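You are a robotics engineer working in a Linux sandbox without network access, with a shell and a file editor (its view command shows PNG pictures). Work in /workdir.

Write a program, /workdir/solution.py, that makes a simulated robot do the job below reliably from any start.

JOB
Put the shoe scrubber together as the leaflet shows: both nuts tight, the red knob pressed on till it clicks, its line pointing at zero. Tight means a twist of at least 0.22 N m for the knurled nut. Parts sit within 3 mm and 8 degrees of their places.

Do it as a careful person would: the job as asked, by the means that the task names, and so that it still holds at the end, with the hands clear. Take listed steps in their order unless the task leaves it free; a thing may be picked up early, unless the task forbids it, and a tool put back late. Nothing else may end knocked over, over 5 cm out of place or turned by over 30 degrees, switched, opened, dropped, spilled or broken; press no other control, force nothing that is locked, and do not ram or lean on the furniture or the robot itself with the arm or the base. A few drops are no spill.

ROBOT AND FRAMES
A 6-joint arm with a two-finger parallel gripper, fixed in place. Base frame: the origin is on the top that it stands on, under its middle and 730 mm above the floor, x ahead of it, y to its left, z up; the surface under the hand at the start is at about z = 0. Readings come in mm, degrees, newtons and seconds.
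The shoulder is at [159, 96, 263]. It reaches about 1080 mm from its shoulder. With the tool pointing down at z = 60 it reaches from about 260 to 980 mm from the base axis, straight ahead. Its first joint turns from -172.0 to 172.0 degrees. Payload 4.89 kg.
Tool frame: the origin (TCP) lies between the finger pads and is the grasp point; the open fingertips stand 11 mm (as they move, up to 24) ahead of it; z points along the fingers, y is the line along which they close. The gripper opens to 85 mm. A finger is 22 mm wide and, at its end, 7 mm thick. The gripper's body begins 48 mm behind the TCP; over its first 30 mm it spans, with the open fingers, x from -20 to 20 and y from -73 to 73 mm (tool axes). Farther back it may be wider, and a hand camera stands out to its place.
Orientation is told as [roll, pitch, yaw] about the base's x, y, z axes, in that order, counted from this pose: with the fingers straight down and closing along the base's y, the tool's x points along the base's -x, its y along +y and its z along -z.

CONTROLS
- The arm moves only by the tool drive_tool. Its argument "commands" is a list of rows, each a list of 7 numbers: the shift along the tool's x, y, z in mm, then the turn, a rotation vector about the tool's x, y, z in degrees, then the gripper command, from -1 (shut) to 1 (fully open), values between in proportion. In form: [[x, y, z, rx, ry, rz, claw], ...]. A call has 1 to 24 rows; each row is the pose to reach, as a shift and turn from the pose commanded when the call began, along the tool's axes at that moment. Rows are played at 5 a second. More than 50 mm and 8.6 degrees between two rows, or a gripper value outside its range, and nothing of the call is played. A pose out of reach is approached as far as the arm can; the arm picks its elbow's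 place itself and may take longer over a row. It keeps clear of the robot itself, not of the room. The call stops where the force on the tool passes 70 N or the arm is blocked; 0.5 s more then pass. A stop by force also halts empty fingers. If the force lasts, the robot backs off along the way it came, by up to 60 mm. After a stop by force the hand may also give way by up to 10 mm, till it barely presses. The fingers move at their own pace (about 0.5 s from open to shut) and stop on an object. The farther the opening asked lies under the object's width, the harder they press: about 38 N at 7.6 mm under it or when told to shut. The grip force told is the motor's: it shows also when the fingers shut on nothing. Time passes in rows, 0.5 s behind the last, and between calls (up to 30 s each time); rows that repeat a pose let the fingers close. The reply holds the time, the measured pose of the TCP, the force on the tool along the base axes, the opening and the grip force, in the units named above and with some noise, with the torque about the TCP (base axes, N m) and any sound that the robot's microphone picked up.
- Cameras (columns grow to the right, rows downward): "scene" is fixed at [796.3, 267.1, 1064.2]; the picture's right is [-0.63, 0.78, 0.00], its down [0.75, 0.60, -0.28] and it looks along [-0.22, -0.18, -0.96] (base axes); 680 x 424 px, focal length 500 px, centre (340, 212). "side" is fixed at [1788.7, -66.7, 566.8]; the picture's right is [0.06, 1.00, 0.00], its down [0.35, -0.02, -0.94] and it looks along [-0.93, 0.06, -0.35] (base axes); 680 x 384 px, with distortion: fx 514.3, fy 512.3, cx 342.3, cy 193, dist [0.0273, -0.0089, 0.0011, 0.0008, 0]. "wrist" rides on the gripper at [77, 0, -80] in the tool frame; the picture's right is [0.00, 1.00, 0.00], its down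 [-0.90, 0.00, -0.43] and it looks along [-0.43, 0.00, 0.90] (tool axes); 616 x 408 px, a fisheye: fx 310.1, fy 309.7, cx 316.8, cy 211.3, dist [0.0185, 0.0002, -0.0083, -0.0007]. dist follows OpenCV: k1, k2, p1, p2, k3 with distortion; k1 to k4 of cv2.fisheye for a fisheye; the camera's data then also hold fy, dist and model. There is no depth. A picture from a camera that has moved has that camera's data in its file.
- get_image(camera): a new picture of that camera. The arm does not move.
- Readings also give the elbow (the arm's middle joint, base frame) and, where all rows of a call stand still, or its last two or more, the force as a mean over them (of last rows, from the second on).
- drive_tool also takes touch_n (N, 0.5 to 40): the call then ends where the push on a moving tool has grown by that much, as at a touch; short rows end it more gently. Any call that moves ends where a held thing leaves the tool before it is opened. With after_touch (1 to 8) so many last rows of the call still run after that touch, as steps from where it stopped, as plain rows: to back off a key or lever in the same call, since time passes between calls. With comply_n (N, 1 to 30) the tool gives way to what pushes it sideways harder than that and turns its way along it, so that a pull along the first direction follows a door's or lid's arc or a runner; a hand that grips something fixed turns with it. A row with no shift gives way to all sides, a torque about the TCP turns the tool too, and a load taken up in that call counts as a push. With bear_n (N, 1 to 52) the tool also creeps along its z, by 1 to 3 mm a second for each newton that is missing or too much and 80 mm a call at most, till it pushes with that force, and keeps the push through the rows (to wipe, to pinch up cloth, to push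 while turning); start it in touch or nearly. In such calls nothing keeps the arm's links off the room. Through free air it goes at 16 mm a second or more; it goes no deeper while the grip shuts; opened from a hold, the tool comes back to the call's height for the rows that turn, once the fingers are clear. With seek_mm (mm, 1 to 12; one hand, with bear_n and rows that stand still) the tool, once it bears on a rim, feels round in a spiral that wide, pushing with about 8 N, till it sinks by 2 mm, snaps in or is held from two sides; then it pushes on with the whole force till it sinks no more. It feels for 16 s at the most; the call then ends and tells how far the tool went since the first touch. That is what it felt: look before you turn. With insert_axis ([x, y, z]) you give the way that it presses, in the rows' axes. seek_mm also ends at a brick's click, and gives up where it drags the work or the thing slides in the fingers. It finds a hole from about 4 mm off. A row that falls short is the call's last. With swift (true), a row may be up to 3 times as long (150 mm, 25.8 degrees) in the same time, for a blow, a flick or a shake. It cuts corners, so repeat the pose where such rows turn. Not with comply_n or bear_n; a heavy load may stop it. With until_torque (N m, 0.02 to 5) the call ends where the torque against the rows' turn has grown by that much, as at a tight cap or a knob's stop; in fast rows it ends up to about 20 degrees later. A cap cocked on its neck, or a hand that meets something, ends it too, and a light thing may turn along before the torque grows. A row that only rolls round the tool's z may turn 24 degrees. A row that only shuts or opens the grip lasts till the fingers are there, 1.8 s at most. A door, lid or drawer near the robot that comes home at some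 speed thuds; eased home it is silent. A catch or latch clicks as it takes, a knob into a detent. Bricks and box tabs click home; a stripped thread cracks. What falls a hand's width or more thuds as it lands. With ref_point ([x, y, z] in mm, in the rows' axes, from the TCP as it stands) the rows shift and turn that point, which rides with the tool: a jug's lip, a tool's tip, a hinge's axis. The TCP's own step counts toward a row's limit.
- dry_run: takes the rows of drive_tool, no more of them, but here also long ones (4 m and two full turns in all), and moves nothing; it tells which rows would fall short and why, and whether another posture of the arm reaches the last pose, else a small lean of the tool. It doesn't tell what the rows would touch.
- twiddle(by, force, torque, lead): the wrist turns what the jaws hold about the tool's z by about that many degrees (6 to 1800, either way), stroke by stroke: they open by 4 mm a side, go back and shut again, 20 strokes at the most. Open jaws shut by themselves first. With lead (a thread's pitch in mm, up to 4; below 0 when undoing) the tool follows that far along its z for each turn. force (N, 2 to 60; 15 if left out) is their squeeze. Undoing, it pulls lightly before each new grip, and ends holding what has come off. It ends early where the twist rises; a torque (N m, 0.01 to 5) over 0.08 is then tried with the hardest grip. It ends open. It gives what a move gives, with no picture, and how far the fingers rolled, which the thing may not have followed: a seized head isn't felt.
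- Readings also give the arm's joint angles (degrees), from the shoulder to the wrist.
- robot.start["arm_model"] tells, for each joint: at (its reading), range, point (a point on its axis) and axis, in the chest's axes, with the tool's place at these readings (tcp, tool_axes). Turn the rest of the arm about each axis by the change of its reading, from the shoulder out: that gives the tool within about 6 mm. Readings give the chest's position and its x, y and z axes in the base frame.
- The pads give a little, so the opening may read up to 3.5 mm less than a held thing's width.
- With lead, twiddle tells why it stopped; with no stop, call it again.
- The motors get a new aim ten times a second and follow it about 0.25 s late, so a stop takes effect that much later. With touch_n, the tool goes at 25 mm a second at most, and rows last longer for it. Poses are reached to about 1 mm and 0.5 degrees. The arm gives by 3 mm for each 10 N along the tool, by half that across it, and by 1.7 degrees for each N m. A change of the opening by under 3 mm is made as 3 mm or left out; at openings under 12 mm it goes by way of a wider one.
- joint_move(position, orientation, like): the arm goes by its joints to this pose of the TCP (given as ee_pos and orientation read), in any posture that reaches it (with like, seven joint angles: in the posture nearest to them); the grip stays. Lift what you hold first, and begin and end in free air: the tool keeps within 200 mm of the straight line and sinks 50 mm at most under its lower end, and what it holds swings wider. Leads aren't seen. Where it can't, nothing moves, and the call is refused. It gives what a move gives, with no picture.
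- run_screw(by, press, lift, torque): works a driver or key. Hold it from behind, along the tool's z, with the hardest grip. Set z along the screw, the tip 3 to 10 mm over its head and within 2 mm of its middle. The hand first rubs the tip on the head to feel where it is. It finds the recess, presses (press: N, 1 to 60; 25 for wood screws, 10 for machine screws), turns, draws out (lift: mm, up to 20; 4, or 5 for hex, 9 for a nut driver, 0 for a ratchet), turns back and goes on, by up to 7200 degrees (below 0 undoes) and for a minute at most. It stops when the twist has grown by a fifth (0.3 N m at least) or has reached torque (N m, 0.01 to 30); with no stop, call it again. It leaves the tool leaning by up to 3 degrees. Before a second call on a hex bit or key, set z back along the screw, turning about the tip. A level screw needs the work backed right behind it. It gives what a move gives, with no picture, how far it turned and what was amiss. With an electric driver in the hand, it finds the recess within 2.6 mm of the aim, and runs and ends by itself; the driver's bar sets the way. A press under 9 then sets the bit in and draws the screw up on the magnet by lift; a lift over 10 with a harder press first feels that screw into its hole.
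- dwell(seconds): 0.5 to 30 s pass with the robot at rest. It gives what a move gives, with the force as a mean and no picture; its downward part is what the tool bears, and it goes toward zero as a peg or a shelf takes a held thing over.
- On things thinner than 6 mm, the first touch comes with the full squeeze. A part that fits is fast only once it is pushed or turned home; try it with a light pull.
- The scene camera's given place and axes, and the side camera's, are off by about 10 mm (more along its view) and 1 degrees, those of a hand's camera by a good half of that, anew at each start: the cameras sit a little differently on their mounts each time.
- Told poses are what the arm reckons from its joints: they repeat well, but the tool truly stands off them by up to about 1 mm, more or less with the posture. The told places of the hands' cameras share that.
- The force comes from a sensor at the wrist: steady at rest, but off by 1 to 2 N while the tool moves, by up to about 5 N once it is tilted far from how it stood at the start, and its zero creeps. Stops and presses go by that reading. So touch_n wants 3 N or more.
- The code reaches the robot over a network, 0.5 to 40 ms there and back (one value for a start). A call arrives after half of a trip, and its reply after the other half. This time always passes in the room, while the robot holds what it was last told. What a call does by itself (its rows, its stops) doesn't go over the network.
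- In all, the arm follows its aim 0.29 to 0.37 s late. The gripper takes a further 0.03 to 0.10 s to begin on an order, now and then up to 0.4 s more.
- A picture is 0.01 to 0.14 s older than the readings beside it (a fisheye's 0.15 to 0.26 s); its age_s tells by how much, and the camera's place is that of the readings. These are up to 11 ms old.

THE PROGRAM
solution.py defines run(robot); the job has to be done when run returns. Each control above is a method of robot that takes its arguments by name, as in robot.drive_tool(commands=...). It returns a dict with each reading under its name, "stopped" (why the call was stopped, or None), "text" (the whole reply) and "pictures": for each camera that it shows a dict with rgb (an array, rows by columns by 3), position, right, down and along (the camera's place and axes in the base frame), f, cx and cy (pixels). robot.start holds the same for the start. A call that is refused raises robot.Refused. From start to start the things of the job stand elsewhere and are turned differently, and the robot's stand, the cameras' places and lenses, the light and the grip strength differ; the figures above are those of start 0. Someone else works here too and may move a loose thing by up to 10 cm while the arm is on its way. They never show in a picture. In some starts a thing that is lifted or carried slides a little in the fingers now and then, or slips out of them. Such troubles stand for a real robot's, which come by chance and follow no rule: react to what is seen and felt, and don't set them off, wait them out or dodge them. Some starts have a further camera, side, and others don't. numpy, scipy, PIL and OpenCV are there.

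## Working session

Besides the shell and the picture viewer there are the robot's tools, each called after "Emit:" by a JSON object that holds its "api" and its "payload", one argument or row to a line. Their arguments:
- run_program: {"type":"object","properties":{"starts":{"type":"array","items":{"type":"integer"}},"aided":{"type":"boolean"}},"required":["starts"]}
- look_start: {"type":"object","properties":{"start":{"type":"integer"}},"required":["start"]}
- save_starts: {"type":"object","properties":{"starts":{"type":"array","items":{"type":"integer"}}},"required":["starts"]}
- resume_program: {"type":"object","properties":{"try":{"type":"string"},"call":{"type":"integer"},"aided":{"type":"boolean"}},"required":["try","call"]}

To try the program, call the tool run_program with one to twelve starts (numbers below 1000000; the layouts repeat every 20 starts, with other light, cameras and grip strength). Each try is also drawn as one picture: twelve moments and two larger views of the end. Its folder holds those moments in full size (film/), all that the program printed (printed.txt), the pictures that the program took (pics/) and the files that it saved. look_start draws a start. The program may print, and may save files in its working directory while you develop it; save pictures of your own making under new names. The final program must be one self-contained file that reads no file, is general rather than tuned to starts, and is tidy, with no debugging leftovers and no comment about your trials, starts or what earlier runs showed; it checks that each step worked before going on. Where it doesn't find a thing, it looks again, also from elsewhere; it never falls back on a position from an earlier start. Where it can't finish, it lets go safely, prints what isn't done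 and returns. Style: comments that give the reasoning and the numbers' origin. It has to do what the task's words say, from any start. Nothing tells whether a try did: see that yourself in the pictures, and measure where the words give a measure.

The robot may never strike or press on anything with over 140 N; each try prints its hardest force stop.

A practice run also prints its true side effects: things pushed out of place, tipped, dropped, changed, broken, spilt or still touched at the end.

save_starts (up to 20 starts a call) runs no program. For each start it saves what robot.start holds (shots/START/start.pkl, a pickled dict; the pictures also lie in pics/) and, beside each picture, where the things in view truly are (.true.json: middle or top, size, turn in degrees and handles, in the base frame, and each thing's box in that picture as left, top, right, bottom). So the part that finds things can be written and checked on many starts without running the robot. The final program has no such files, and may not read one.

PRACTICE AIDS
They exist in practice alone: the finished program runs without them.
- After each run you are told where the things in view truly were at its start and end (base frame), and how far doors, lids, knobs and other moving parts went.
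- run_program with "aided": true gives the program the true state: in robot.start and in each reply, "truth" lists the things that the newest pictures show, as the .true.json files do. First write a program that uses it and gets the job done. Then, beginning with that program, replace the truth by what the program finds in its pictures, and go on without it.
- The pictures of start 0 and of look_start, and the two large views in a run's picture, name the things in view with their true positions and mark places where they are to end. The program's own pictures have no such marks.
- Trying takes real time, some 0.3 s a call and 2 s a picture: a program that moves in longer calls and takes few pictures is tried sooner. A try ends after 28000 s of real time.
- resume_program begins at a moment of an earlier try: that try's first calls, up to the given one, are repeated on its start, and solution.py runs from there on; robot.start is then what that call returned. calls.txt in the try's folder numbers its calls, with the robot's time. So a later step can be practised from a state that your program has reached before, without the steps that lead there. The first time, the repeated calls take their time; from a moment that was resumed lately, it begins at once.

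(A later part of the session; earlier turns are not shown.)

```bash
cd /workdir; cat src/h_job.py
```

```text
# ------------------------------------------------------------------ the job

ATTEMPTS = 8
TOUCH = 12.0  # enough for a chamfer to draw a part in by a millimetre or two, far less than moves it in the fingers
# A nut has to take 0.22 N m. The pads slip on it at about 0.45 N m, and the twist is read to about 0.03.
NUT_AIM, NUT_TIGHT = 0.42, 0.3
STROKE = 44  # of the wrist on a nut; there is room for that even close to the arm's column
KNOB_PUSH = 55.0  # push fits take up to 45 N


class Seat:
    """A part's place on the base. All heights are those of the part's top, but for the entry that it passes.

    Under `caught` the part is past whatever could catch it; at `release` it is let go.
    """

    def __init__(self, kind, at, entry, home, caught, release=None, spindle=None):
        self.kind, self.at, self.home, self.caught, self.spindle = kind, at, home, caught, spindle
        self.hover = entry + kind.height + 10
        self.release = release or home
        # What the attempts on this seat have come to so far.
        self.false_finds, self.bad_yaws, self.carries = [], [], 0
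        self.visited = False

    def places(self, z):
        """The ways that the part may stand there, in the base's frame."""
        return [upright(*self.at, z, yaw) for yaw in range(0, 360, self.kind.period or 15)]


def leaflet():
    """The seats, in the leaflet's order."""
    seats, top = [], DECK_Z
    for kind in (COLLAR, BLUE, YELLOW, WHITE):
        top += kind.height
        # At 104 mm the palm would meet the spindle's tip, so a part is let go at 112 and slides home by itself.
        seats += [Seat(kind, at, SPINDLE_TOP, top, SHOULDER_Z + kind.height - 7, max(top, 112), index)
                  for index, at in enumerate(SPINDLES)]
    # A nut rests on its thread's start.
    start = NUT_TOP + NUT_TURNS * THREAD_PITCH
    seats += [Seat(NUT, at, SPINDLE_TOP, NUT_TOP, start + 2.5, start, index) for index, at in enumerate(SPINDLES)]
    return seats + [Seat(GUARD, CHANNEL, CHANNEL_TOP, DECK_Z + GUARD.height, DECK_Z + GUARD.height + 5),
                    Seat(KNOB, KNOB_PIN, KNOB_PIN_TOP, KNOB_TOP, KNOB_TOP + 4),
                    Seat(CUP, RING, RING_TOP, PANEL_Z + CUP.height, PANEL_Z + CUP.height + 4)]


def grip_pose(part, yaw, lean):
    kind = part.kind
    depth, shift = kind.depth, np.zeros(3)
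    if kind.square_hole:
        # A leaning finger's corner must stay above the flange under the hub.
        depth -= max(11 * np.sin(np.radians(abs(lean))) - 0.5, 0)
    elif kind is GUARD:
        # 20 mm off its middle, the camera sees the guard's end.
        shift = -20 * heading(yaw - yaw_of(part.frame))
    else:
        depth = np.clip(part.at[2] - TRAY_RIM - 1.5, 6, depth)
    return part.frame @ backed(hand_pose(shift - depth * UP, yaw - yaw_of(part.frame), lean), tip_reach(kind.width))


def awkwardness(tool, points, blocks):
    """Cost of a working pose: for coming within 20 mm of things, for nearing a joint's end, for a twisted wrist."""
    arm = Posture(tool)
    if arm.spare < 0 or not reachable(raised(tool, 35)):
        return np.inf
    return 3 * max(20 - clearance(tool, points, blocks), 0) + 5 * max(9 - arm.spare, 0) + abs(arm.last) / 20


class Job:
    def __init__(self, robot):
        self.arm = Arm(robot)
        self.bench = Bench(self.arm)
        self.to_do, self.faults = leaflet(), []
        self.troubles = (Trouble, robot.Refused)
        self.last_grip = None
        self.base_found_at = None

    # ---- taking a part

    def best_place(self, seat, held):
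        """(cost, place in the base's frame) of the handiest way to seat a part held like this."""
        points, blocks = hand_points(seat.kind.width + 12), self.bench.blocks(spindle=seat.spindle, deck=False)
        return min(((awkwardness(self.bench.base @ place @ inverse(held), points, blocks), place)
                    for place in seat.places(seat.release)), key=lambda option: option[0])

    def choose_grip(self, part, seat):
        """Yaw and lean of the grip that is handiest both here and at the seat. Very near or far parts need a lean."""
        kind = part.kind
        points, blocks = hand_points(kind.width + 22), self.bench.blocks(without=part)
        yaws = yaw_of(part.frame) + np.array([0, 180]) if kind is GUARD else np.arange(0, 360, 15)
        options = []
        for lean in (0, 6, -6, 12, -12, 18, -18, 24, -24, 29, -29):
            for yaw in yaws:
                grip = grip_pose(part, yaw, lean)
                cost = 3 * abs(lean) + 60 * sum(abs(wrap(yaw - bad, 180)) < 40 for bad in seat.bad_yaws)
                cost += awkwardness(grip, points, blocks) if reachable(backed(grip, 40)) else np.inf
                if cost < min([option[0] for option in options], default=1000) + 30:
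                    options.append((cost + self.best_place(seat, inverse(grip) @ part.frame)[0], yaw, lean))
        # Beside the robot's stand, a grip with some room to spare comes first: the fingers reach farther as they shut.
        for room, (cost, yaw, lean) in product((10, 0), sorted(options)[:25]):
            grip = grip_pose(part, yaw, lean)
            way = [*self.bench.way_to(backed(grip, kind.depth + 22)), grip]
            if cost < np.inf and self.arm.can_follow(way + [backed(grip, -room)]):
                log('grip', kind.name, round(cost), yaw, lean, room)  # DEV
                return yaw, lean
        raise Trouble(f'the {kind.name} is out of reach')

    @staticmethod
    def measure(part, views):
        """Fit the part to close pictures. It stands upright unless it plainly rests on something, like a tray's rim."""
        kind = part.kind
        fit = fit_part(kind, views, upright(*part.at, yaw_of(part.frame)), [3, 3, 3, 0.01, 0.01])
        tilted = fit_edges(views, kind.edges, fit.frame, [3, 3, 3, 8, 8, 0.5], (5, 4, 3, 2, 2))
        if tilt_of(tilted.frame) > 6 and tilted.share > fit.share + 0.06:
            fit = tilted
        # Someone may have moved it since the older pictures, so the newest has to agree by itself.
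        newest = fit_edges(views[-1:], kind.edges, fit.frame, [0.3, 0.3, 0.3, 0.01, 0.01, 0.01], (2, 2))
        log('measure', fit.at, round(fit.yaw, 1), round(fit.share, 2), 'tilted', round(tilt_of(tilted.frame), 1), round(tilted.share, 2), 'newest', round(newest.share, 2), TRUTH(kind, fit))  # DEV
        if min(fit.share, newest.share + 0.05) < 0.45:
            raise Trouble(f'the {kind.name} is not where it was')
        part.frame = fit.frame

    def look_from_aside(self, grip):
        """A picture whose rays cross those from just above the grip at about 20 degrees."""
        bench = self.bench
        room = max(ELBOW_ROOM, Posture(backed(grip, 50)).elbow_back)
        stations = [within_reach(nudged(grip, [x, y, -110, 0, 0, 0]), room) for x, y in ((0, 50), (0, -50), (-50, 0))]
        for tool in stations:
            if clearance(tool, bench.body(), bench.blocks()) > 15 and self.arm.can_follow(bench.way_to(tool)):
                return bench.look_from(tool)
        return bench.look_from(within_reach(backed(grip, 110), room))

    def take(self, seat, part=None):
        """Pick up a part for a seat; it is looked for unless it is given."""
        arm, bench, kind = self.arm, self.bench, seat.kind
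        arm.aim_opening(85)
        part = part or bench.find(kind, seat.false_finds)
        seat.false_finds.append(part.at)  # till the close pictures bear it out
        views = [self.look_from_aside(grip_pose(part, *self.choose_grip(part, seat)))]
        self.measure(part, part.views + views)
        yaw, lean = self.choose_grip(part, seat)
        above = backed(grip_pose(part, yaw, lean), kind.depth + 22)
        arm.aim_opening(kind.width + 22)
        turning = np.abs(difference(arm.tool, above)[3:]).max() > 20
        views.append(bench.look_from(above, None if turning else arm.at[2]))
        self.measure(part, views)
        seat.false_finds.pop()
        self.last_grip = grip_pose(part, yaw, lean)
        if not (arm.move(self.last_grip, step=5, touch_n=10) and arm.settle(self.last_grip)):
            seat.bad_yaws.append(yaw)
            raise Trouble(f'the fingers could not get down beside the {kind.name}')
        arm.grip(kind.width)
        bench.load, seat.carries = Load(part, arm.look()), 0
        bench.loose = [other for other in bench.loose if other is not part]
        arm.travel(self.over_last_grip(), step=12)
        bench.load.follow(arm.look())

    def over_last_grip(self):
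        """Leaving along the fingers also draws a disc out from under the robot's stand."""
        upright_only = self.bench.load.kind is GUARD
        return within_reach(raised(self.last_grip, 50) if upright_only else backed(self.last_grip, 50))

    def let_go(self):
        self.arm.release(self.bench.load.kind.width + 14)
        self.bench.load = None

    def put_back(self):
        """Set the load down where it was taken."""
        arm, bench = self.arm, self.bench
        over = self.over_last_grip()
        bench.go(over)
        arm.move(self.last_grip, raised(self.last_grip, -2), step=4, touch_n=TOUCH)
        bench.loose.append(Part(bench.load.kind, arm.tool @ bench.load.held))
        self.let_go()
        arm.travel(over, step=12)

    # ---- seating a part

    def load_frame(self):
        return self.arm.tool @ self.bench.load.held

    def tool_for(self, place, z):
        """The tool pose that has the load at a place on the base, its top at the height z."""
        return self.bench.base @ at_height(place, z) @ inverse(self.bench.load.held)

    def look_past_load(self):
        """One picture shows both the load and the base, so the camera's own errors largely cancel."""
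        view = self.arm.look()
        self.bench.load.follow(view)
        self.bench.follow_base(view, Part(self.bench.load.kind, self.load_frame()))

    def carry(self, seat):
        """Bring the load over its seat, and return the way that it is to stand there."""
        arm, bench, kind = self.arm, self.bench, seat.kind
        seat.carries += 1
        cost, place = self.best_place(seat, bench.load.held)
        if cost == np.inf:
            raise Trouble(f'the seat of the {kind.name} is out of reach')
        passing = NUT_TOP + 20 + kind.height + (GUARD_SAG if kind is GUARD else 0)
        bench.go(within_reach(self.tool_for(place, passing)))
        self.look_past_load()
        seat.visited = True
        if kind is GUARD and seat.carries > 1:
            self.regrip_guard(seat, place, passing)
        if not arm.move(self.tool_for(place, seat.hover), step=5, hold=3, touch_n=TOUCH):
            raise Trouble(f'the {kind.name} met something above its seat')
        self.look_past_load()
        arm.settle(self.tool_for(place, seat.hover))
        return place

    def regrip_guard(self, seat, place, passing):
        """Stand the guard on the deck beside its channel, which undoes a swing, and grip it at full depth again."""
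        arm, bench = self.arm, self.bench
        # 16 mm from the channel's middle it stands clear of both the channel's wall and the brushes.
        beside = pose([0, -16, 0]) @ place
        arm.travel(within_reach(self.tool_for(beside, passing)))
        grip = self.tool_for(beside, seat.home)
        arm.move(raised(grip, 40), raised(grip, -5), step=4, touch_n=TOUCH + 4)
        log('stood guard', arm.at[2] - grip[2, 3], bool(arm.stopped))  # DEV
        self.let_go()
        arm.move(grip, step=4, hold=2)
        arm.grip(GUARD.width)
        bench.load = Load(Part(GUARD, bench.base @ at_height(beside, seat.home)), arm.look())
        arm.travel(raised(arm.tool, GUARD_SAG), step=12)

    def feed(self, seat, place):
        """Lower the load into its seat. Where it catches, lift it a little and try just beside."""
        arm, kind = self.arm, seat.kind
        # The chamfers take up about 1 mm and 4 degrees, and often centre a part at its first touch.
        pattern = [(0, 0, 0)] + [(*1.3 * heading(bearing)[:2], 0) for bearing in (0, 180, 90, 270)]
        pattern += [(0, 0, 5), (0, 0, -5)] if kind.square_hole else []
        pattern += [(*2.2 * heading(bearing)[:2], 0) for bearing in (45, 225, 135, 315)]
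        # The knob's lead-in is poor on the side of its line, so it is aimed a little to the other.
        aim = middle = place @ upright(0, -0.8 if kind is KNOB else 0, 0)
        lowest, tries = np.inf, []
        while True:
            arm.move(self.tool_for(aim, max(seat.caught - 6, seat.release - 2)), step=3, touch_n=TOUCH)
            rest = inverse(self.bench.base) @ self.load_frame()
            log('feed', difference(at_height(place, 0), at_height(aim, 0))[[0, 1, 5]], difference(at_height(place, 0), rest)[[0, 1, 2, 5]], bool(arm.stopped))  # DEV
            if rest[2, 3] < seat.caught:
                break
            if rest[2, 3] < lowest - 0.6:
                # It is farther down the chamfer than before, so the tries start anew a little beyond where it slid to.
                middle = upright(*(1.5 * rest[:3, 3] - 0.5 * aim[:3, 3]), yaw_of(aim))
                lowest, tries = rest[2, 3], list(pattern)
            if not tries:
                raise Trouble(f'the {kind.name} would not go into its seat')
            x, y, turn = tries.pop(0)
            aim = middle @ upright(x, y, 0, turn)
            arm.move(self.tool_for(aim, rest[2, 3] + 3), hold=2)
        # Go on from where the seat has drawn the part to.
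        aim = upright(*rest[:3, 3], yaw_of(rest))
        for _ in range(3):
            if self.load_frame()[2, 3] < seat.release + 1.5:
                break
            arm.move(self.tool_for(aim, seat.release - 2), step=4, touch_n=TOUCH)
            log('lower', self.load_frame()[2, 3], bool(arm.stopped))  # DEV

    def feed_guard(self, seat, place):
        """Dip one corner into the channel, run it up to the channel's end, and lower the other corner.

        Fed level, an end that caught would have 100 mm of leverage to swing the guard between the pads.
        """
        arm, bench = self.arm, self.bench
        home = bench.base @ at_height(place, seat.home)

        def tool(end, x, y, z, tilt):
            """The leading corner is x beyond its place, y beside it and z above it."""
            corner = pose([end * GUARD_HALF, 0, -GUARD_HEIGHT])
            return home @ corner @ pose([end * x, y, z], rot('y', end * tilt)) @ inverse(bench.load.held @ corner)

        def corner_offset():
            corner = [end * GUARD_HALF, 0, -GUARD_HEIGHT]
            return (apply(inverse(home) @ self.load_frame(), corner) - corner) * [end, 1, 1]

        # The end nearer to the fingers leads, if the arm allows. Tilted by 5 degrees, the other is 17 mm higher.
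        nearer = np.sign(inverse(bench.load.held)[0, 3])
        end = max((nearer, -nearer), key=lambda end: min(Posture(tool(end, 8, 0, 20, 5)).spare, 3))
        for y in (0, -2, 2, -4, 4):
            arm.move(tool(end, -12, y, 22, 5), step=6, hold=2)
            arm.move(tool(end, -12, y, 4, 5), step=3, touch_n=9)
< truncated lines 283-292 >
...       arm.move(tool(end, x, y, -2, 0), step=2, touch_n=6)
        log('lower', corner_offset(), self.load_frame()[2, 3], bool(arm.stopped), arm.force)  # DEV
        if self.load_frame()[2, 3] > seat.caught:
            raise Trouble('the splash guard caught on its channel')
        # It stands on its narrow edge, so the fingers stay close till it has come to rest.
        arm.release(GUARD.width + 3)

    def bring(self, seat):
        """Put a part into its seat, and return the height of its top."""
        # A part that would not go in twice probably sits in the fingers other than it seems.
        if self.bench.load and seat.carries >= 2 and seat.kind is not GUARD:
            self.put_back()
        if not self.bench.load:
            self.take(seat)
        self.arm.heard = ''
        feed = self.feed_guard if seat.kind is GUARD else self.feed
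        feed(seat, self.carry(seat))
        top = self.load_frame()[2, 3]
        self.let_go()
        return top

    # ---- checking and fastening a part

    def look_at_seat(self, seat):
        """The part's fit if it is seen home in its seat, from one of up to three sides; else None."""
        arm, bench, kind = self.arm, self.bench, seat.kind

        def edges(eye):
            found = kind.edges(eye)
            if not kind.square_hole:
                return found
            spindle = hidden_by_drum(found[:, :3], eye, (0, 0), 9.5, 0, SPINDLE_TOP - seat.home)
            return found[~spindle & (np.hypot(found[:, 0], found[:, 1]) > 12)]

        def station(turn):
            low = hand_pose(apply(bench.base, [*seat.at, seat.home + 70]), yaw_of(bench.base) + turn)
            heights = [within_reach(raised(low, rise)) for rise in range(0, 120, 10)]
            return next((tool for tool in heights if clearance(tool, bench.body(), bench.blocks()) > 25), heights[-1])

        # Wide open, the fingers leave the view free and stand well clear on both sides of a spindle.
        bench.go_up()
        arm.set_opening(85)
        # Seen from along the base, the other spindle is in the way and the guard's height does not show.
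        stations = [station(turn) for turn in (90, 270, 45, 135, 225, 315)]
        stations.sort(key=lambda tool: abs(Posture(tool).last - Posture(arm.tool).last))
        for tool in islice((tool for tool in stations if reachable(tool) and arm.can_follow(bench.way_to(tool))), 3):
            view = bench.look_from(tool)
            bench.follow_base(view, Part(kind, bench.base @ upright(*seat.at, seat.home)))
            home = bench.base @ upright(*seat.at, seat.home)
            turned = home @ upright(0, 0, 0, line_turn(view, home)) if kind is KNOB else home
            fit = fit_edges([view], edges, turned, [0.7, 0.7, 3, 0.1, 0.1, 5 if kind is KNOB else 0.1])
            log('seated', kind.name, difference(home, fit.frame)[[0, 1, 2, 5]], round(fit.share, 2), fit.count, TRUTH(kind, fit))  # DEV
            if fit.share > 0.5 and abs(fit.at[2] - home[2, 3]) < 2.5:
                return fit
        return None

    def touch_top(self, seat, force):
        """Lower the fingertips onto the part, and return the height of its top; 0 if none is there."""
        arm, bench, kind = self.arm, self.bench, seat.kind
        # The fingers straddle a spindle, stand on the cup's rim, and else are shut.
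        opening = 20 if kind.square_hole else 34 if kind is CUP else 0
        points, blocks = hand_points(opening), bench.blocks(spindle=seat.spindle, deck=False)
        # With its fingertips at 95 mm the palm is just clear of the spindle's tip.
        lowest = apply(bench.base, [*seat.at, max(seat.home - 8, 95 if kind.square_hole else 0)])
        options = [backed(hand_pose(lowest, yaw, lean), tip_reach(opening))
                   for yaw in range(0, 360, 15) for lean in ((0,) if opening else (0, -12, -24))]
        tips = min(options, key=lambda tool: awkwardness(tool, points, blocks) + 3 * (180 - tilt_of(tool)))
        bench.go(within_reach(at_height(tips, TRAVEL_Z)))
        arm.set_opening(opening)
        bench.steer(raised(tips, seat.hover - lowest[2]))
        rest = arm.force[2]
        # A top just above the lowest point presses too little to stop the hand.
        if arm.move(tips, step=3, hold=2, touch_n=force) and arm.force[2] - rest < 3:
            if arm.at[2] > tips[2, 3] + 4:
                raise Trouble(f'the hand cannot get down to the {kind.name}')
            return 0.0
        log('felt', apply(arm.tool, [0, 0, tip_reach(opening)])[2], seat.home)  # DEV
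        return apply(arm.tool, [0, 0, tip_reach(opening)])[2]

    def feel_top(self, seat):
        """The height of the part's top, after a push that sends it home if it only sticks."""
        top = self.touch_top(seat, TOUCH)
        self.bench.go_up()
        return top

    def screw_down(self, seat, top):
        """Spin the nut down from a height with a light grip, then tighten it against the wrist's torque reading."""
        arm = self.arm

        def grip_at(z, last):
            nut = Part(NUT, self.bench.base @ upright(*seat.at, z))
            return grip_pose(nut, facing_yaw(nut.at) - last, 0)

        def room_from(last):
            swept = np.linspace(*np.sort([Posture(arm.tool).last, last, last + STROKE])[[0, 2]], 24)
            return min(1, *[Posture(grip_at(seat.home, angle)).spare for angle in swept])

        # Near the column the last joint has room only toward its ends, with the camera turned outward.
        last = max((-45, -168, 168 - STROKE), key=room_from)
        turned = 0.0

        def centre():
            # The hand creeps off the nut's axis from stroke to stroke.
            grip = grip_at(max(top - THREAD_PITCH * turned / 360, seat.home), last)
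            arm.travel(grip, step=5, hold=2)
            arm.settle(grip)

        arm.set_opening(NUT.width + 14)
        # Spinning stops when the twist rises, or at once where the wrist has no room for its long strokes.
        for _ in range(NUT_TURNS + 2):
            centre()
            turned += arm.twiddle(360, 0.2, THREAD_PITCH)
            if arm.stopped:
                break
        arm.set_opening(NUT.width + 14)
        for _ in range(int((360 * (NUT_TURNS + 3) - turned) / STROKE)):
            centre()
            zero = arm.twist
            arm.grip(NUT.width)
            # The call counts the torque's growth only, and the grip itself may already twist the nut.
            rows = [nudged(arm.tool, [0, 0, 0, 0, 0, angle]) for angle in range(2, STROKE + 1, 2)]
            arm.play(rows, until_torque=max(NUT_AIM - (arm.twist - zero), 0.1))
            twist = NUT_AIM if 'torque' in str(arm.stopped) else arm.twist - zero
            turned += STROKE
            log('tighten', turned, twist, round(arm.twist - zero, 2), arm.stopped and arm.stopped[:50])  # DEV
            arm.release(NUT.width + 14)
            if twist > NUT_TIGHT:
                return
        raise Trouble('the nut would not come tight')

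    def press_home(self, seat):
        """Press the knob on with the shut fingertips: it would slide between the pads before it clicks."""
        arm = self.arm
        if not self.touch_top(seat, 5):
            raise Trouble('the knob is not on its pin')
        # The arm gives 3 mm for 10 N, so each 2 mm add about 7 N.
        pushed = 0
        while 'snap' not in arm.heard and arm.force[2] < KNOB_PUSH and pushed < 26:
            arm.play([raised(arm.tool, -2)] * 3)
            pushed += 2
            log('press', pushed, arm.at, arm.force, arm.heard)  # DEV
        arm.play([raised(arm.tool, pushed + 10)] * 2)
        if 'snap' not in arm.heard:
            raise Trouble('the knob did not click')

    def steady_guard(self, seat):
        """True once the guard is seen upright. If it leans, fingers that stop just short of it stand it up."""
        arm, bench = self.arm, self.bench
        for _ in range(3):
            if self.look_at_seat(seat):
                return True
            guard = Part(GUARD, bench.base @ upright(*seat.at, seat.home))
            grip = max((grip_pose(guard, yaw_of(guard.frame) + turn, 0) for turn in (0, 180)),
                       key=lambda tool: Posture(tool).spare)
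            arm.aim_opening(30)
            bench.go(raised(grip, 45))
            if not arm.move(grip, step=5, touch_n=10):
                raise Trouble('a finger met the splash guard')
            arm.settle(grip)
            arm.set_opening(GUARD.width + 2)
            arm.set_opening(30)
        return False

    def attempt(self, seat):
        arm, bench, kind = self.arm, self.bench, seat.kind
        # After a mishap at the seat the part may be there already, or stick above it.
        top = 0.0
        if seat.visited and not bench.load:
            top = seat.home if self.look_at_seat(seat) else self.feel_top(seat)
        if top > seat.release + 3:
            self.take(seat, Part(kind, bench.base @ upright(*seat.at, top)))
        if bench.load or top < seat.home - 3:
            top = self.bring(seat)
        if kind is NUT:
            self.screw_down(seat, top)
        elif kind is KNOB and 'snap' not in arm.heard:
            self.press_home(seat)
        seen = self.steady_guard(seat) if kind is GUARD else self.look_at_seat(seat)
        if not seen and abs(self.feel_top(seat) - seat.home) > 3:
            raise Trouble(f'the {kind.name} is not home in its seat')
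        # Once it has clicked the knob no longer turns, and pulling at it would lift the loose base.
        if kind is KNOB and seen and abs(wrap(seen.yaw - yaw_of(bench.base))) > 8:
            self.faults.append("the knob's line does not point at zero")

    # ---- the whole

    def make_room(self):
        """Draw the base a little outward if it stands too near for the hand to work upright over its spindles."""
        arm, bench = self.arm, self.bench

        def spindles():
            return sorted(apply(bench.base, [[*at, 0] for at in SPINDLES]), key=lambda point: apart(point, AXIS))

        for _ in range(3):
            near, far = spindles()
            outward = heading(bearing_of(near))
            # At 216 mm the gripper's sides clear the shoulder. A thing counts as in its place within 50 mm.
            length = min(216 - apart(near, AXIS), 46 - apart(bench.base[:3, 3], self.base_found_at))
            if length < 5:
                return
            # The fingers close along the pull, so that the spindle cannot slide out between them.
            grip = min((hand_pose(far + 130 * UP, yaw_of(bench.base) + turn) for turn in range(0, 360, 90)),
                       key=lambda tool: length * abs(tool[:3, 0] @ outward) + abs(Posture(tool).last) / 100)
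            arm.aim_opening(45)
            bench.follow_base(bench.look_from(at_height(grip, 200)))
            if not arm.move(grip, step=5, touch_n=10):
                raise Trouble('a finger met the spindle')
            arm.grip(2 * SPINDLE_HALF)
            # Held so high up, the base would dig its front edge in; with most of its weight borne it slides freely.
            there = pose(arm.at + length * outward, arm.tool[:3, :3])
            arm.move(raised(arm.tool, 5), raised(there, 5), there, step=3, hold=3, touch_n=40)
            arm.release(45)
            bench.base = pose(bench.base[:3, 3] + length * outward, bench.base[:3, :3])
            arm.travel(at_height(arm.tool, 200))
            arm.aim_opening(85)
            bench.refind_base()

    def rise(self):
        """Nothing is known of the table yet, so the hand first rises above all that may stand on it."""
        arm = self.arm
        # Beside the mast, the arm can rise only after it has swung away.
        swing = upright(*AXIS, max(MAST_AT + 15 - Posture(arm.tool).first, 0)) @ pose(-AXIS)
        top = max(LEAFLET_TOP + 25, arm.at[2])
        arm.move(swing @ arm.tool, within_reach(at_height(swing @ arm.tool, top)))

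    def prepare(self):
        self.bench.find_base()
        self.bench.calibrate_camera()
        if self.base_found_at is None:
            self.base_found_at = self.bench.base[:3, 3]
        self.make_room()

    def back_off(self):
        """Get the hand free after a mishap, keeping hold of a load only."""
        arm, bench = self.arm, self.bench
        if bench.load and arm.gripped is None:
            # It has slipped out, and is looked for under the hand first.
            bench.loose.append(Part(bench.load.kind, upright(*arm.at[:2], bench.load.kind.height)))
            bench.load = None
        if not bench.load and arm.claw == -1:
            arm.release(arm.opening + 16)
        if bench.beside_base(arm.at) < 20:
            arm.travel(*bench.climb(arm.tool, max(TRAVEL_Z, NUT_TOP + 20 + bench.hang(arm.tool))), step=15)
        elif arm.at[2] < 150:
            arm.travel(within_reach(backed(arm.tool, 50)), step=15)

    def persist(self, step, *arguments):
        for attempt in range(ATTEMPTS):
            try:
                if attempt:
                    self.back_off()
                    # Whatever went wrong at the base may have come of its shifting, or have shifted it.
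                    if step != self.prepare and self.bench.beside_base(self.arm.at) < 20:
                        self.bench.refind_base()
                return step(*arguments)
            except self.troubles as trouble:
                print(f'Attempt {attempt + 1}: {trouble}.')
                log('TROUBLE', trouble)  # DEV
        raise Unfinished(f'{ATTEMPTS} attempts failed')

    def assemble(self):
        guard = next(seat for seat in self.to_do if seat.kind is GUARD)
        self.rise()
        self.persist(self.prepare)
        while self.to_do:
            seat = self.to_do[0]
            self.persist(self.attempt, seat)
            if seat.kind.square_hole:
                self.bench.stacks[seat.spindle] = seat.home
            elif seat.spindle is None:
                self.bench.seated[seat.kind] = upright(*seat.at, seat.home)
            self.to_do.pop(0)
        # Pressing the knob on may have jolted the guard.
        self.persist(self.steady_guard, guard)

    def stand_clear(self):
        """Set down whatever is still held, and leave the hand open high above the table."""
        try:
            self.back_off()
            if self.bench.load:
                self.put_back()
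            self.arm.aim_opening(85)
            self.bench.look_down_on(self.bench.base[:3, 3])
        except self.troubles as trouble:
            print(f'The hand could not be drawn clear: {trouble}.')


def run(robot):
    robot = Spy(robot)  # DEV
    job = Job(robot)
    try:
        job.assemble()
        print(', but '.join(['The shoe scrubber is put together', *job.faults]) + '.')
    except Unfinished as reason:
        left = ', '.join(seat.kind.name for seat in job.to_do) or 'the last look at the splash guard'
        print(f'Stopped, as {reason}. Not done: {left}.')
    job.stand_clear()
```

```bash
cd /workdir; cat src/g_bench.py
```

```text
# ------------------------------------------------------------------ what stands where

LEAFLET_TOP = 265.0  # the tallest thing on the table
SURVEY_Z = LEAFLET_TOP + 65  # the shut fingertips pass 40 mm over it
TRAY_RIM = 12.0
GUARD_SAG = 40.0  # how much lower the guard hangs if it slides to the fingertips and swings by 8 degrees


class Unfinished(Exception):
    """The job cannot go on."""


class Kind:
    """A sort of part. It is gripped at a width, to a depth under its top, and fits again after each period."""

    def __init__(self, name, edges, score, radius, height, width, depth, period=None):
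        self.name, self.edges, self.score = name, edges, score
        self.radius, self.height, self.width, self.depth, self.period = radius, height, width, depth, period
        self.square_hole = period == 90


# A hub is gripped to 2 mm above the flange under it.
COLLAR = Kind('seal collar', collar_edges, collar_score, 25, 14, 30, 9.5, 90)
BLUE = Kind('blue brush disc', disc_edges, coloured_disc_score('blue'), 41, 26, 30, 10.5, 90)
YELLOW = Kind('yellow brush disc', disc_edges, coloured_disc_score('yellow'), 41, 26, 30, 10.5, 90)
WHITE = Kind('white brush disc', disc_edges, white_disc_score, 41, 26, 30, 10.5, 90)
NUT = Kind('knurled nut', nut_edges, nut_score, 17, 22, 34, 11)
KNOB = Kind('speed knob', knob_edges, knob_score, 16, 20, 32, 11, 360)
CUP = Kind('soap cup', cup_edges, cup_score, 21, 46, 42, 18)
GUARD = Kind('splash guard', guard_edges, None, 2, GUARD_HEIGHT, 4, 25, 180)
# Where two kinds seem to stand in one place, the one with the more telling colours is right.
ROUND_KINDS = (BLUE, YELLOW, CUP, KNOB, NUT, WHITE, COLLAR)


class Part:
    def __init__(self, kind, frame, score=1.0, views=()):
        self.kind, self.frame, self.score, self.views = kind, frame, score, list(views)

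    @property
    def at(self):
        return self.frame[:3, 3]

    def block(self):
        return Block(self.frame, self.at[2], self.kind.radius, (GUARD_HALF if self.kind is GUARD else 0, 0))

    def hides(self, points, eye):
        kind, to_own = self.kind, inverse(self.frame)
        points, eye = apply(to_own, points), apply(to_own, eye)
        if kind is GUARD:
            return crosses_box(eye, points, [-GUARD_HALF - 2, -3.5, -kind.height], [GUARD_HALF + 2, 3.5, 2])
        wide_to = -kind.height / 2 if kind.square_hole else 0
        return hidden_by_drum(points, eye, (0, 0), kind.radius + 3, -kind.height, wide_to)


def fit_part(kind, views, frame, leeway, reaches=(5, 4, 3, 2)):
    """The best fit of a part whose turn is not yet known. leeway is that of its shifts and tilts."""
    if kind.square_hole:
        for _ in range(2):
            turned = frame @ upright(0, 0, 0, square_turn(views, frame))
            fit = fit_edges(views, kind.edges, turned, [*leeway, 0.1], reaches)
            frame = fit.frame
        return fit
    turns, play = range(0, 360, 15) if kind is KNOB else [0], 6 if kind.period else 0.01
    fits = [fit_edges(views, kind.edges, frame @ upright(0, 0, 0, turn), [*leeway, play], reaches) for turn in turns]
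    return max(fits, key=lambda fit: fit.share)


def fit_near(kind, views, point):
    """Fit a part near a point from the colour search, which is good to 2 mm as a rule, and else to 6."""
    for shift in ([0, 0, 0], [4, 0, 0], [-4, 0, 0], [0, 4, 0], [0, -4, 0]):
        fit = fit_part(kind, views, pose(point + shift), [3, 3, 3, 0.01, 0.01], (3, 2, 2))
        if fit.share > 0.45:
            break
    return fit


class Load:
    """A part in the fingers. Later pictures are held against the one taken when it was gripped."""

    def __init__(self, part, view):
        self.kind = kind = part.kind
        # The fingers centre the part, and straighten it if it lay aslant.
        leeway = [2, 2, 0.05, *[0.05 + tilt_of(part.frame) / 2] * 2]
        shifts = (0, -3, 3, -6, 6) if kind is GUARD else (0,)
        fits = {x: fit_part(kind, [view], part.frame @ upright(x, 0, 0), leeway, (6, 4, 3, 2)) for x in shifts}
        fit = fits[max(shifts, key=lambda x: fits[x].share - 0.02 * abs(x))]
        log('gripped', difference(part.frame, fit.frame), round(fit.share, 2), TRUTH(kind, fit))  # DEV
        if fit.share < 0.35:
            raise Trouble(f'the {kind.name} is not in the fingers as it should be')
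        self.edges = edges_as_seen(view, kind.edges, fit.frame)
        self.edges_frame = self.held = inverse(view.tool) @ fit.frame
        self.hole_turns = [0.0]

    def follow(self, view):
        """Update `held`, the part's frame in the tool's: it may have slid down or swung between the pads."""
        kind = self.kind
        if kind is GUARD:
            # It is seen edge on, which shows neither a slide nor a swing.
            starts, leeway = [view.tool @ self.edges_frame], [2, 2, 0.05, 0.05, 0.05, 3]
        else:
            pads = pose([0, 0, tip_reach(kind.width) - kind.depth / 2])
            swings = [nudged(pads, [0, 0, 0, 0, angle, 0]) @ inverse(pads) for angle in (0, -10, 10)]
            starts = [raised(view.tool @ swing @ self.edges_frame, -drop)
                      for drop in (0, 3, 6, 9, -3, -6) for swing in swings]
            leeway = [3, 3, 3, 5, 5, 3 if kind is KNOB else 0.1]
        fits = [fit_edges([view], lambda eye: self.edges, start, leeway, (6, 4, 3, 2)) for start in starts]
        fit = max(fits, key=lambda fit: fit.share + 0.15 * (fit is fits[0]))
        log('held', difference(starts[0], fit.frame), round(fit.share, 2), round(fits[0].share, 2), TRUTH(kind, fit))  # DEV
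        if fit.share < 0.4:
            if kind is GUARD:
                return
            raise Trouble(f'the {kind.name} sits badly in the fingers')
        self.edges_frame = self.held = inverse(view.tool) @ fit.frame
        if kind.square_hole:
            # The light on the hole's chamfer changes as the hand turns, so its turn is taken from three pictures.
            self.hole_turns.append(square_turn([view], fit.frame))
            self.held = self.held @ upright(0, 0, 0, np.median(self.hole_turns[-3:]))
        elif kind is KNOB:
            # Its rim looks the same at any turn, and nothing but its line shows how it will click on.
            self.held = self.held @ upright(0, 0, 0, line_turn(view, fit.frame))

    def underside(self):
        """Points along the part's lower edge, in the tool's axes."""
        if self.kind is GUARD:
            z = -GUARD_HEIGHT - GUARD_SAG
            return apply(self.held, np.linspace([-GUARD_HALF, 0, z], [GUARD_HALF, 0, z], 15))
        return apply(self.held, circle(self.kind.radius, -self.kind.height, ANY, 16)[:, :3])

    def box(self):
        points = np.vstack([self.underside(), self.held[:3, 3]])
        return points.min(0) - 3, points.max(0) + 3


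def facing_yaw(point):
    """The hand's yaw with the last joint in the middle of its range."""
    return Posture(hand_pose(point, 0)).first


def at_radius(point, low, high):
    """The point on the table, moved toward or away from the arm's column till it lies between two radii."""
    radius = apart(point, AXIS)
    return AXIS + (np.array([*point[:2], 0]) - AXIS) * np.clip(radius, low, high) / radius


class Bench:
    """What is known of the table, the looking that keeps it up to date, and the ways across it."""

    def __init__(self, arm):
        self.arm = arm
        self.base = None
        self.stacks = [DECK_Z, DECK_Z]
        self.seated = {}  # the guard, knob and cup by their kinds, with frames on the base
        self.loose = []
        self.load = None
        self.table = np.zeros((0, 2), np.float32)

    # ---- moving about

    def blocks(self, without=None, spindle=None, deck=True):
        """All that the hand has to keep clear of, but for the part, spindle or deck that it works on."""
        blocks = [part.block() for part in self.loose if part is not without]
        blocks.append(Block(self.base, CHANNEL_TOP if deck else 0, 0, BASE_HALF))
        for index, (at, top) in enumerate(zip(SPINDLES, self.stacks)):
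            if index != spindle:
                frame = self.base @ upright(*at, 0)
                blocks += [Block(frame, top, WHITE.radius), Block(frame, NUT_TOP, NUT.radius if top > 140 else 9)]
        return blocks + [Part(kind, self.base @ frame).block() for kind, frame in self.seated.items()]

    def beside_base(self, point):
        """Level distance from the base; zero over it."""
        return Block(self.base, np.inf, 0, BASE_HALF).distance(point)

    def body(self):
        """Points all over the hand and what it carries, in the tool's axes. Empty fingers may be about to open."""
        other = self.load.underside() if self.load else hand_points(42.5 * (self.arm.claw + 1))
        return np.vstack([hand_points(self.arm.opening), other])

    def hang(self, tool):
        """How far the hand or its load reaches below the TCP."""
        return -(self.body() @ tool[2, :3]).min()

    def climb(self, tool, height):
        """Waypoints from a pose up to a height.

        Over the base the way is as straight up as the reach allows, for the leaflet may stand close by.
        Elsewhere it slants outward, which keeps the elbow forward, as soon as it is clear of what lies around.
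        """
        top = at_height(tool, max(height, tool[2, 3]))
        if self.beside_base(tool[:3, 3]) < 20:
            return [within_reach(at_height(tool, z)) for z in [*np.arange(tool[2, 3] + 36, top[2, 3], 36), top[2, 3]]]
        top, points, blocks = within_reach(top, ELBOW_ROOM), self.body(), self.blocks()
        for z in [*np.arange(tool[2, 3], top[2, 3], 20), top[2, 3]]:
            corner = within_reach(at_height(tool, z))
            if all(clearance(way, points, blocks) > 15 for way in [corner, *route([corner, top], 20)]):
                break
        return [corner, top]

    def way_to(self, target, height=None):
        """Waypoints up, across and down; high enough to pass over the nuts unless a height is given."""
        height = height or max(TRAVEL_Z, NUT_TOP + 20 + self.hang(target))
        return [*self.climb(self.arm.tool, height), *self.climb(target, height)[::-1], target]

    def steer(self, *waypoints):
        """Within 15 mm of anything the hand goes slowly and stops at a touch; a knock at full speed reaches 140 N."""
        arm, points, blocks = self.arm, self.body(), self.blocks()
        way = [arm.tool, *route([arm.tool, *waypoints], 40)]
        near = [clearance(tool, points, blocks) < 15 for tool in way]
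        for slow, legs in groupby(range(1, len(way)), key=lambda leg: near[leg - 1] or near[leg]):
            poses = [way[leg] for leg in legs]
            if not slow:
                arm.travel(*poses)
            elif not arm.move(*poses, step=5, hold=2, touch_n=15):
                raise Trouble('the hand met something on its way')

    def go(self, target, height=None):
        self.steer(*self.way_to(target, height))

    def go_up(self):
        self.steer(*self.climb(self.arm.tool, TRAVEL_Z))

    def look_from(self, tool, height=None):
        self.go(tool, height)
        return self.arm.look()

    def look_down_on(self, spot, aside=0.0):
        """A picture from above a spot. Over a near one the hand leans inward, which keeps the elbow forward."""
        # At 290 mm the camera, which sits behind the fingers, is still clear of the arm's column.
        spot = at_radius(spot, 290, 1000)
        first = facing_yaw(spot)
        turn_back = np.clip(first, MAST_AT + 20, -MAST_AT - 20) - first
        spot = AXIS + apart(spot, AXIS) * heading(bearing_of(spot) + turn_back)
        at = spot + aside * heading(facing_yaw(spot) + 90)
        for lean in (0, -8, -16, -24):
            tool = hand_pose(at, facing_yaw(spot), lean)
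            tool = at_height(tool, SURVEY_Z + max(self.hang(tool) - 40, 0))
            if Posture(tool).elbow_back < ELBOW_ROOM:
                break
        view = self.look_from(within_reach(tool, ELBOW_ROOM), tool[2, 3])
        view.screens += [self.load.box()] if self.load else []
        return view

    # ---- the base

    def base_model(self, cover=None):
        """The base's edges, less those hidden by the seated parts and by one that covers it for now."""
        covers = [Part(kind, frame) for kind, frame in self.seated.items()]
        covers += [Part(cover.kind, inverse(self.base) @ cover.frame)] if cover else []
        # Over its channel the guard hides most of them, so the nuts' red caps stand in.
        caps = [circle(NUT_CAP, NUT_TOP, REDDER, 20, at) for at in SPINDLES if cover and cover.kind is GUARD]

        def edges(eye):
            found = np.vstack([base_edges(eye, self.stacks), *caps])
            for part in covers:
                found = found[~part.hides(found[:, :3], eye)]
            return found
        return edges

    def fit_base(self, views, play=0.01):
        """The best fit near its last place, or near one from the colour search, which is good to 6 mm and 3 degrees."""
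        guesses = [self.base] + [search_base(view, self.base[:3, 3], 350)[1] for view in views[:2]]
        starts = [nudged(guess, [x, y, 0, 0, 0, turn]) for guess in guesses for x, y, turn in
                  ((0, 0, 0), (5, 0, 0), (-5, 0, 0), (0, 5, 0), (0, -5, 0), (0, 0, 3), (0, 0, -3))]
        leeway = [8, 8, 1 + 8 * play, play, play, 4]
        return max((fit_edges(views, self.base_model(), start, leeway, (7, 5, 4, 3, 2)) for start in starts),
                   key=lambda fit: fit.share)

    def find_base(self):
        """Find the base roughly, in the scene camera's pictures or by sweeping the hand camera over the table."""
        sweep = [AXIS + 520 * heading(bearing) for bearing in (0, 50, -50, 100, -100)]
        # Glare can wash out the teal, so each round looks from a little aside of the last.
        for spot, aside in zip([None, None, None, *sweep], cycle((0, 90, -90))):
            views = [self.arm.look_at_scene(), self.arm.look() if spot is None else self.look_down_on(spot)]
            _, self.base = max((search_base(view, view.at_height(view.eye + view.frame[:3, 2], 0), reach)
                                for view, reach in zip(views, (700, 450))), key=lambda found: found[0])
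            # The camera's seat is not known yet, so the base may seem raised and tilted.
            fit = self.fit_base([self.look_down_on(self.base[:3, 3], aside)], play=1.0)
            log('find_base', fit.at, fit.yaw, fit.share, fit.count)  # DEV
            if fit.share > 0.5 and fit.count > 60:
                self.base = upright(*fit.at[:2], 0, fit.yaw)
                return
        raise Unfinished('the scrubber base was not found')

    def calibrate_camera(self):
        """Picture the base from all round, with turns, shifts and leans, and work out the camera's seat."""
        middle = at_radius(self.base[:3, 3], 380, 720)
        yaw = facing_yaw(middle)
        # The elbow may swing as far as the work on the base will need anyway.
        room = max(ELBOW_ROOM, Posture(hand_pose(self.base[:3, 3] + TRAVEL_Z * UP, yaw)).elbow_back)
        stations = ((0, 0, 0, 0, 300), (-75, 0, 0, -50, 260), (-145, 15, 0, 0, 245), (-20, -18, 0, 0, 245),
                    (70, 18, 0, 50, 245), (145, 0, 0, 0, 260), (60, -10, 40, 0, 230))
        views = []
        for twist in (0, 12):
            for turn, lean, ahead, aside, z in stations:
                at = middle + ahead * heading(yaw) + aside * heading(yaw + 90) + z * UP
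                self.arm.travel(within_reach(hand_pose(at, yaw + turn + twist, lean), room))
                views.append(self.arm.look())
            self.arm.mount, agreeing = calibrate(views)
            for view in views:
                view.remount(self.arm.mount)
            fit = self.fit_base(views)
            log('mount', self.arm.mount, agreeing, 'base', fit.at, fit.yaw, fit.share)  # DEV
            if agreeing > 200 and fit.share > 0.6:
                self.base = fit.frame
                return
        raise Trouble('the hand camera could not be calibrated')

    def follow_base(self, view, cover=None):
        """Bring the base's place up to date from a close picture; it stands loose and may have shifted."""
        fit = fit_edges([view], self.base_model(cover), self.base, [1.5, 1.5, 0.3, 0.03, 0.03, 0.4])
        log('follow_base', difference(self.base, fit.frame)[[0, 1, 2, 5]], round(fit.share, 2), fit.count)  # DEV
        # A picture that shows only a few of its edges is no good for measuring, and proves less.
        if fit.share >= 0.5 and fit.count >= 25:
            self.base = upright(*fit.at, fit.yaw)
        elif fit.count >= 60 or (fit.count >= 6 and fit.share < 0.3):
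            raise Trouble('the base is not where it was')

    def refind_base(self):
        for aside in (45, 80, 110):
            fit = self.fit_base([self.look_down_on(self.base[:3, 3], side * aside) for side in (-1, 1)])
            log('refind_base', fit.at, fit.yaw, fit.share, fit.count)  # DEV
            if fit.share > 0.5 and fit.count > 60:
                self.base = upright(*fit.at, fit.yaw)
                return
            self.find_base()
        raise Unfinished('the scrubber base was lost from sight')

    # ---- the loose parts

    def may_lie_at(self, point, floor=0.0):
        """A loose part lies beside the base or, if it fell there, on the deck between the seats."""
        if floor:
            seats = apply(self.base, [[*at, 0] for at in (*SPINDLES, RING, KNOB_PIN)])
            return self.beside_base(point) < 1 and min(apart(point, seat) for seat in seats) > 20
        return 150 < apart(point, AXIS) < 1060 and self.beside_base(point) > 8

    def survey(self, spot, floor):
        """The parts around a spot. Two pictures must agree, which rules out the leaflet's and the floor's shapes."""
        views = [self.look_down_on(spot, aside) for aside in (-45, 45)]
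        charts = [Chart(view, [*spot[:2], floor], 260) for view in views]
        self.note_table(charts[0])
        seen = []
        for kind in ROUND_KINDS:
            # Parts stand on the table or, 4 mm higher, on a tray.
            for score, point in charts[0].peaks(np.minimum(*map(kind.score, charts)), kind.height + 2, 0.3):
                free = all(apart(point, part.at) > kind.radius + part.kind.radius - 10 for part in seen)
                if free and self.may_lie_at(point, floor):
                    fit = fit_near(kind, views, point)
                    log('  seen', kind.name, round(score, 2), point[:2], 'fit', fit.at, round(fit.share, 2), TRUTH(kind, fit))  # DEV
                    if fit.share > 0.4 and -4 < fit.at[2] - kind.height - floor < 12:
                        seen.append(Part(kind, fit.frame, score * fit.share, views))
        guards = []
        for score, frame in [] if GUARD in self.seated else search_guard(charts, GUARD_HEIGHT + 4):
            fit = fit_edges(views, guard_edges, frame, [5, 5, 3, 0.01, 0.01, 3], (5, 4, 3, 2))
            log('  seen guard', round(score, 2), 'fit', fit.at, round(fit.share, 2), TRUTH(GUARD, fit))  # DEV
            # Any straight edge gives half of the guard's; only the guard gives both sides and its ends.
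            if fit.share > 0.63 and self.may_lie_at(fit.at, floor):
                guards.append(Part(GUARD, fit.frame, score * fit.share, views))
        seen += sorted(guards, key=lambda part: part.score)[-1:]
        self.loose = seen + [part for part in self.loose if (apart(part.at, spot) > 140 or floor)
                             and all(apart(part.at, other.at) > 30 for other in seen)]
        return seen

    def note_table(self, chart):
        """Add the wood in a chart to the table's outline. Specks and streaks on the floor do not count."""
        wood, seen = chart.layer('wood', -chart.centre[2])
        wood = (cv2.blur(wood * seen, (7, 7)) > 0.4).astype(np.uint8)
        wood = cv2.morphologyEx(wood, cv2.MORPH_OPEN, np.ones((int(70 / chart.cell),) * 2))
        corners = apply(self.base, [[x * BASE_HALF[0], y * BASE_HALF[1], 0] for x in (-1, 1) for y in (-1, 1)])
        points = np.vstack([self.table, chart.points(*np.nonzero(wood), 0)[:, :2], corners[:, :2]])
        self.table = cv2.convexHull(points.astype(np.float32))[:, 0]

    def inside_table(self, point):
        return cv2.pointPolygonTest(self.table, (float(point[0]), float(point[1])), True)

    def over_table(self, spot):
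        """The spot, drawn toward the base till the hand over it stays within the table, clear of any wall."""
        for share in np.linspace(0, 1, 40):
            nearer = spot + (self.base[:3, 3] - spot) * share
            if self.inside_table(nearer) > 120:
                break
        return nearer

    def spots_for(self, kind):
        """(spot, floor) to look for a part: where it was seen, where the scene camera suggests, then all round."""
        middle = self.base[:3, 3]
        yield from [(part.at, 0) for part in sorted(self.loose, key=lambda part: -part.score) if part.kind is kind]
        chart = Chart(self.arm.look_at_scene(), [*middle[:2], 0], 750)
        self.note_table(chart)

        def hints(sort):
            return [(score, point) for score, point in chart.peaks(sort.score(chart), 0, 0.4)
                    if self.inside_table(point) > -100 and self.may_lie_at(point)]

        # Parts lie together, so a hint beside a brightly coloured part is the likelier one.
        coloured = [point for sort in (YELLOW, CUP, KNOB, NUT, BLUE) for _, point in hints(sort)]
        ranked = sorted(hints(kind) if kind.score else [],
                        key=lambda hint: -hint[0] - 0.15 * sum(apart(hint[1], point) < 170 for point in coloured))
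        rings = [[middle + radius * heading(bearing) for bearing in range(0, 360, step)]
                 for radius, step in ((260, 45), (500, 30))]
        yield from [(self.over_table(spot), 0) for spot in [point for _, point in ranked[:3]] + coloured + rings[0]]
        yield middle, DECK_Z
        yield from [(self.over_table(spot), 0) for spot in rings[1]]

    def find(self, kind, false_finds):
        """A part of this kind. One that scores poorly, or has twice proved false, only if there is no other."""
        visited, doubtful = [], []
        for spot, floor in self.spots_for(kind):
            if floor or all(apart(spot, other) > 90 for other in visited):
                visited.append(spot)
                try:
                    found = [part for part in self.survey(spot, floor) if part.kind is kind]
                except Trouble:
                    continue
                for part in sorted(found, key=lambda part: apart(part.at, spot) / 1000 - part.score):
                    if part.score > 0.35 and sum(apart(part.at, place) < 10 for place in false_finds) < 2:
                        return part
                    doubtful.append(part)
        if not doubtful:
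            raise Unfinished(f'no {kind.name} was found')
        return max(doubtful, key=lambda part: part.score)
```

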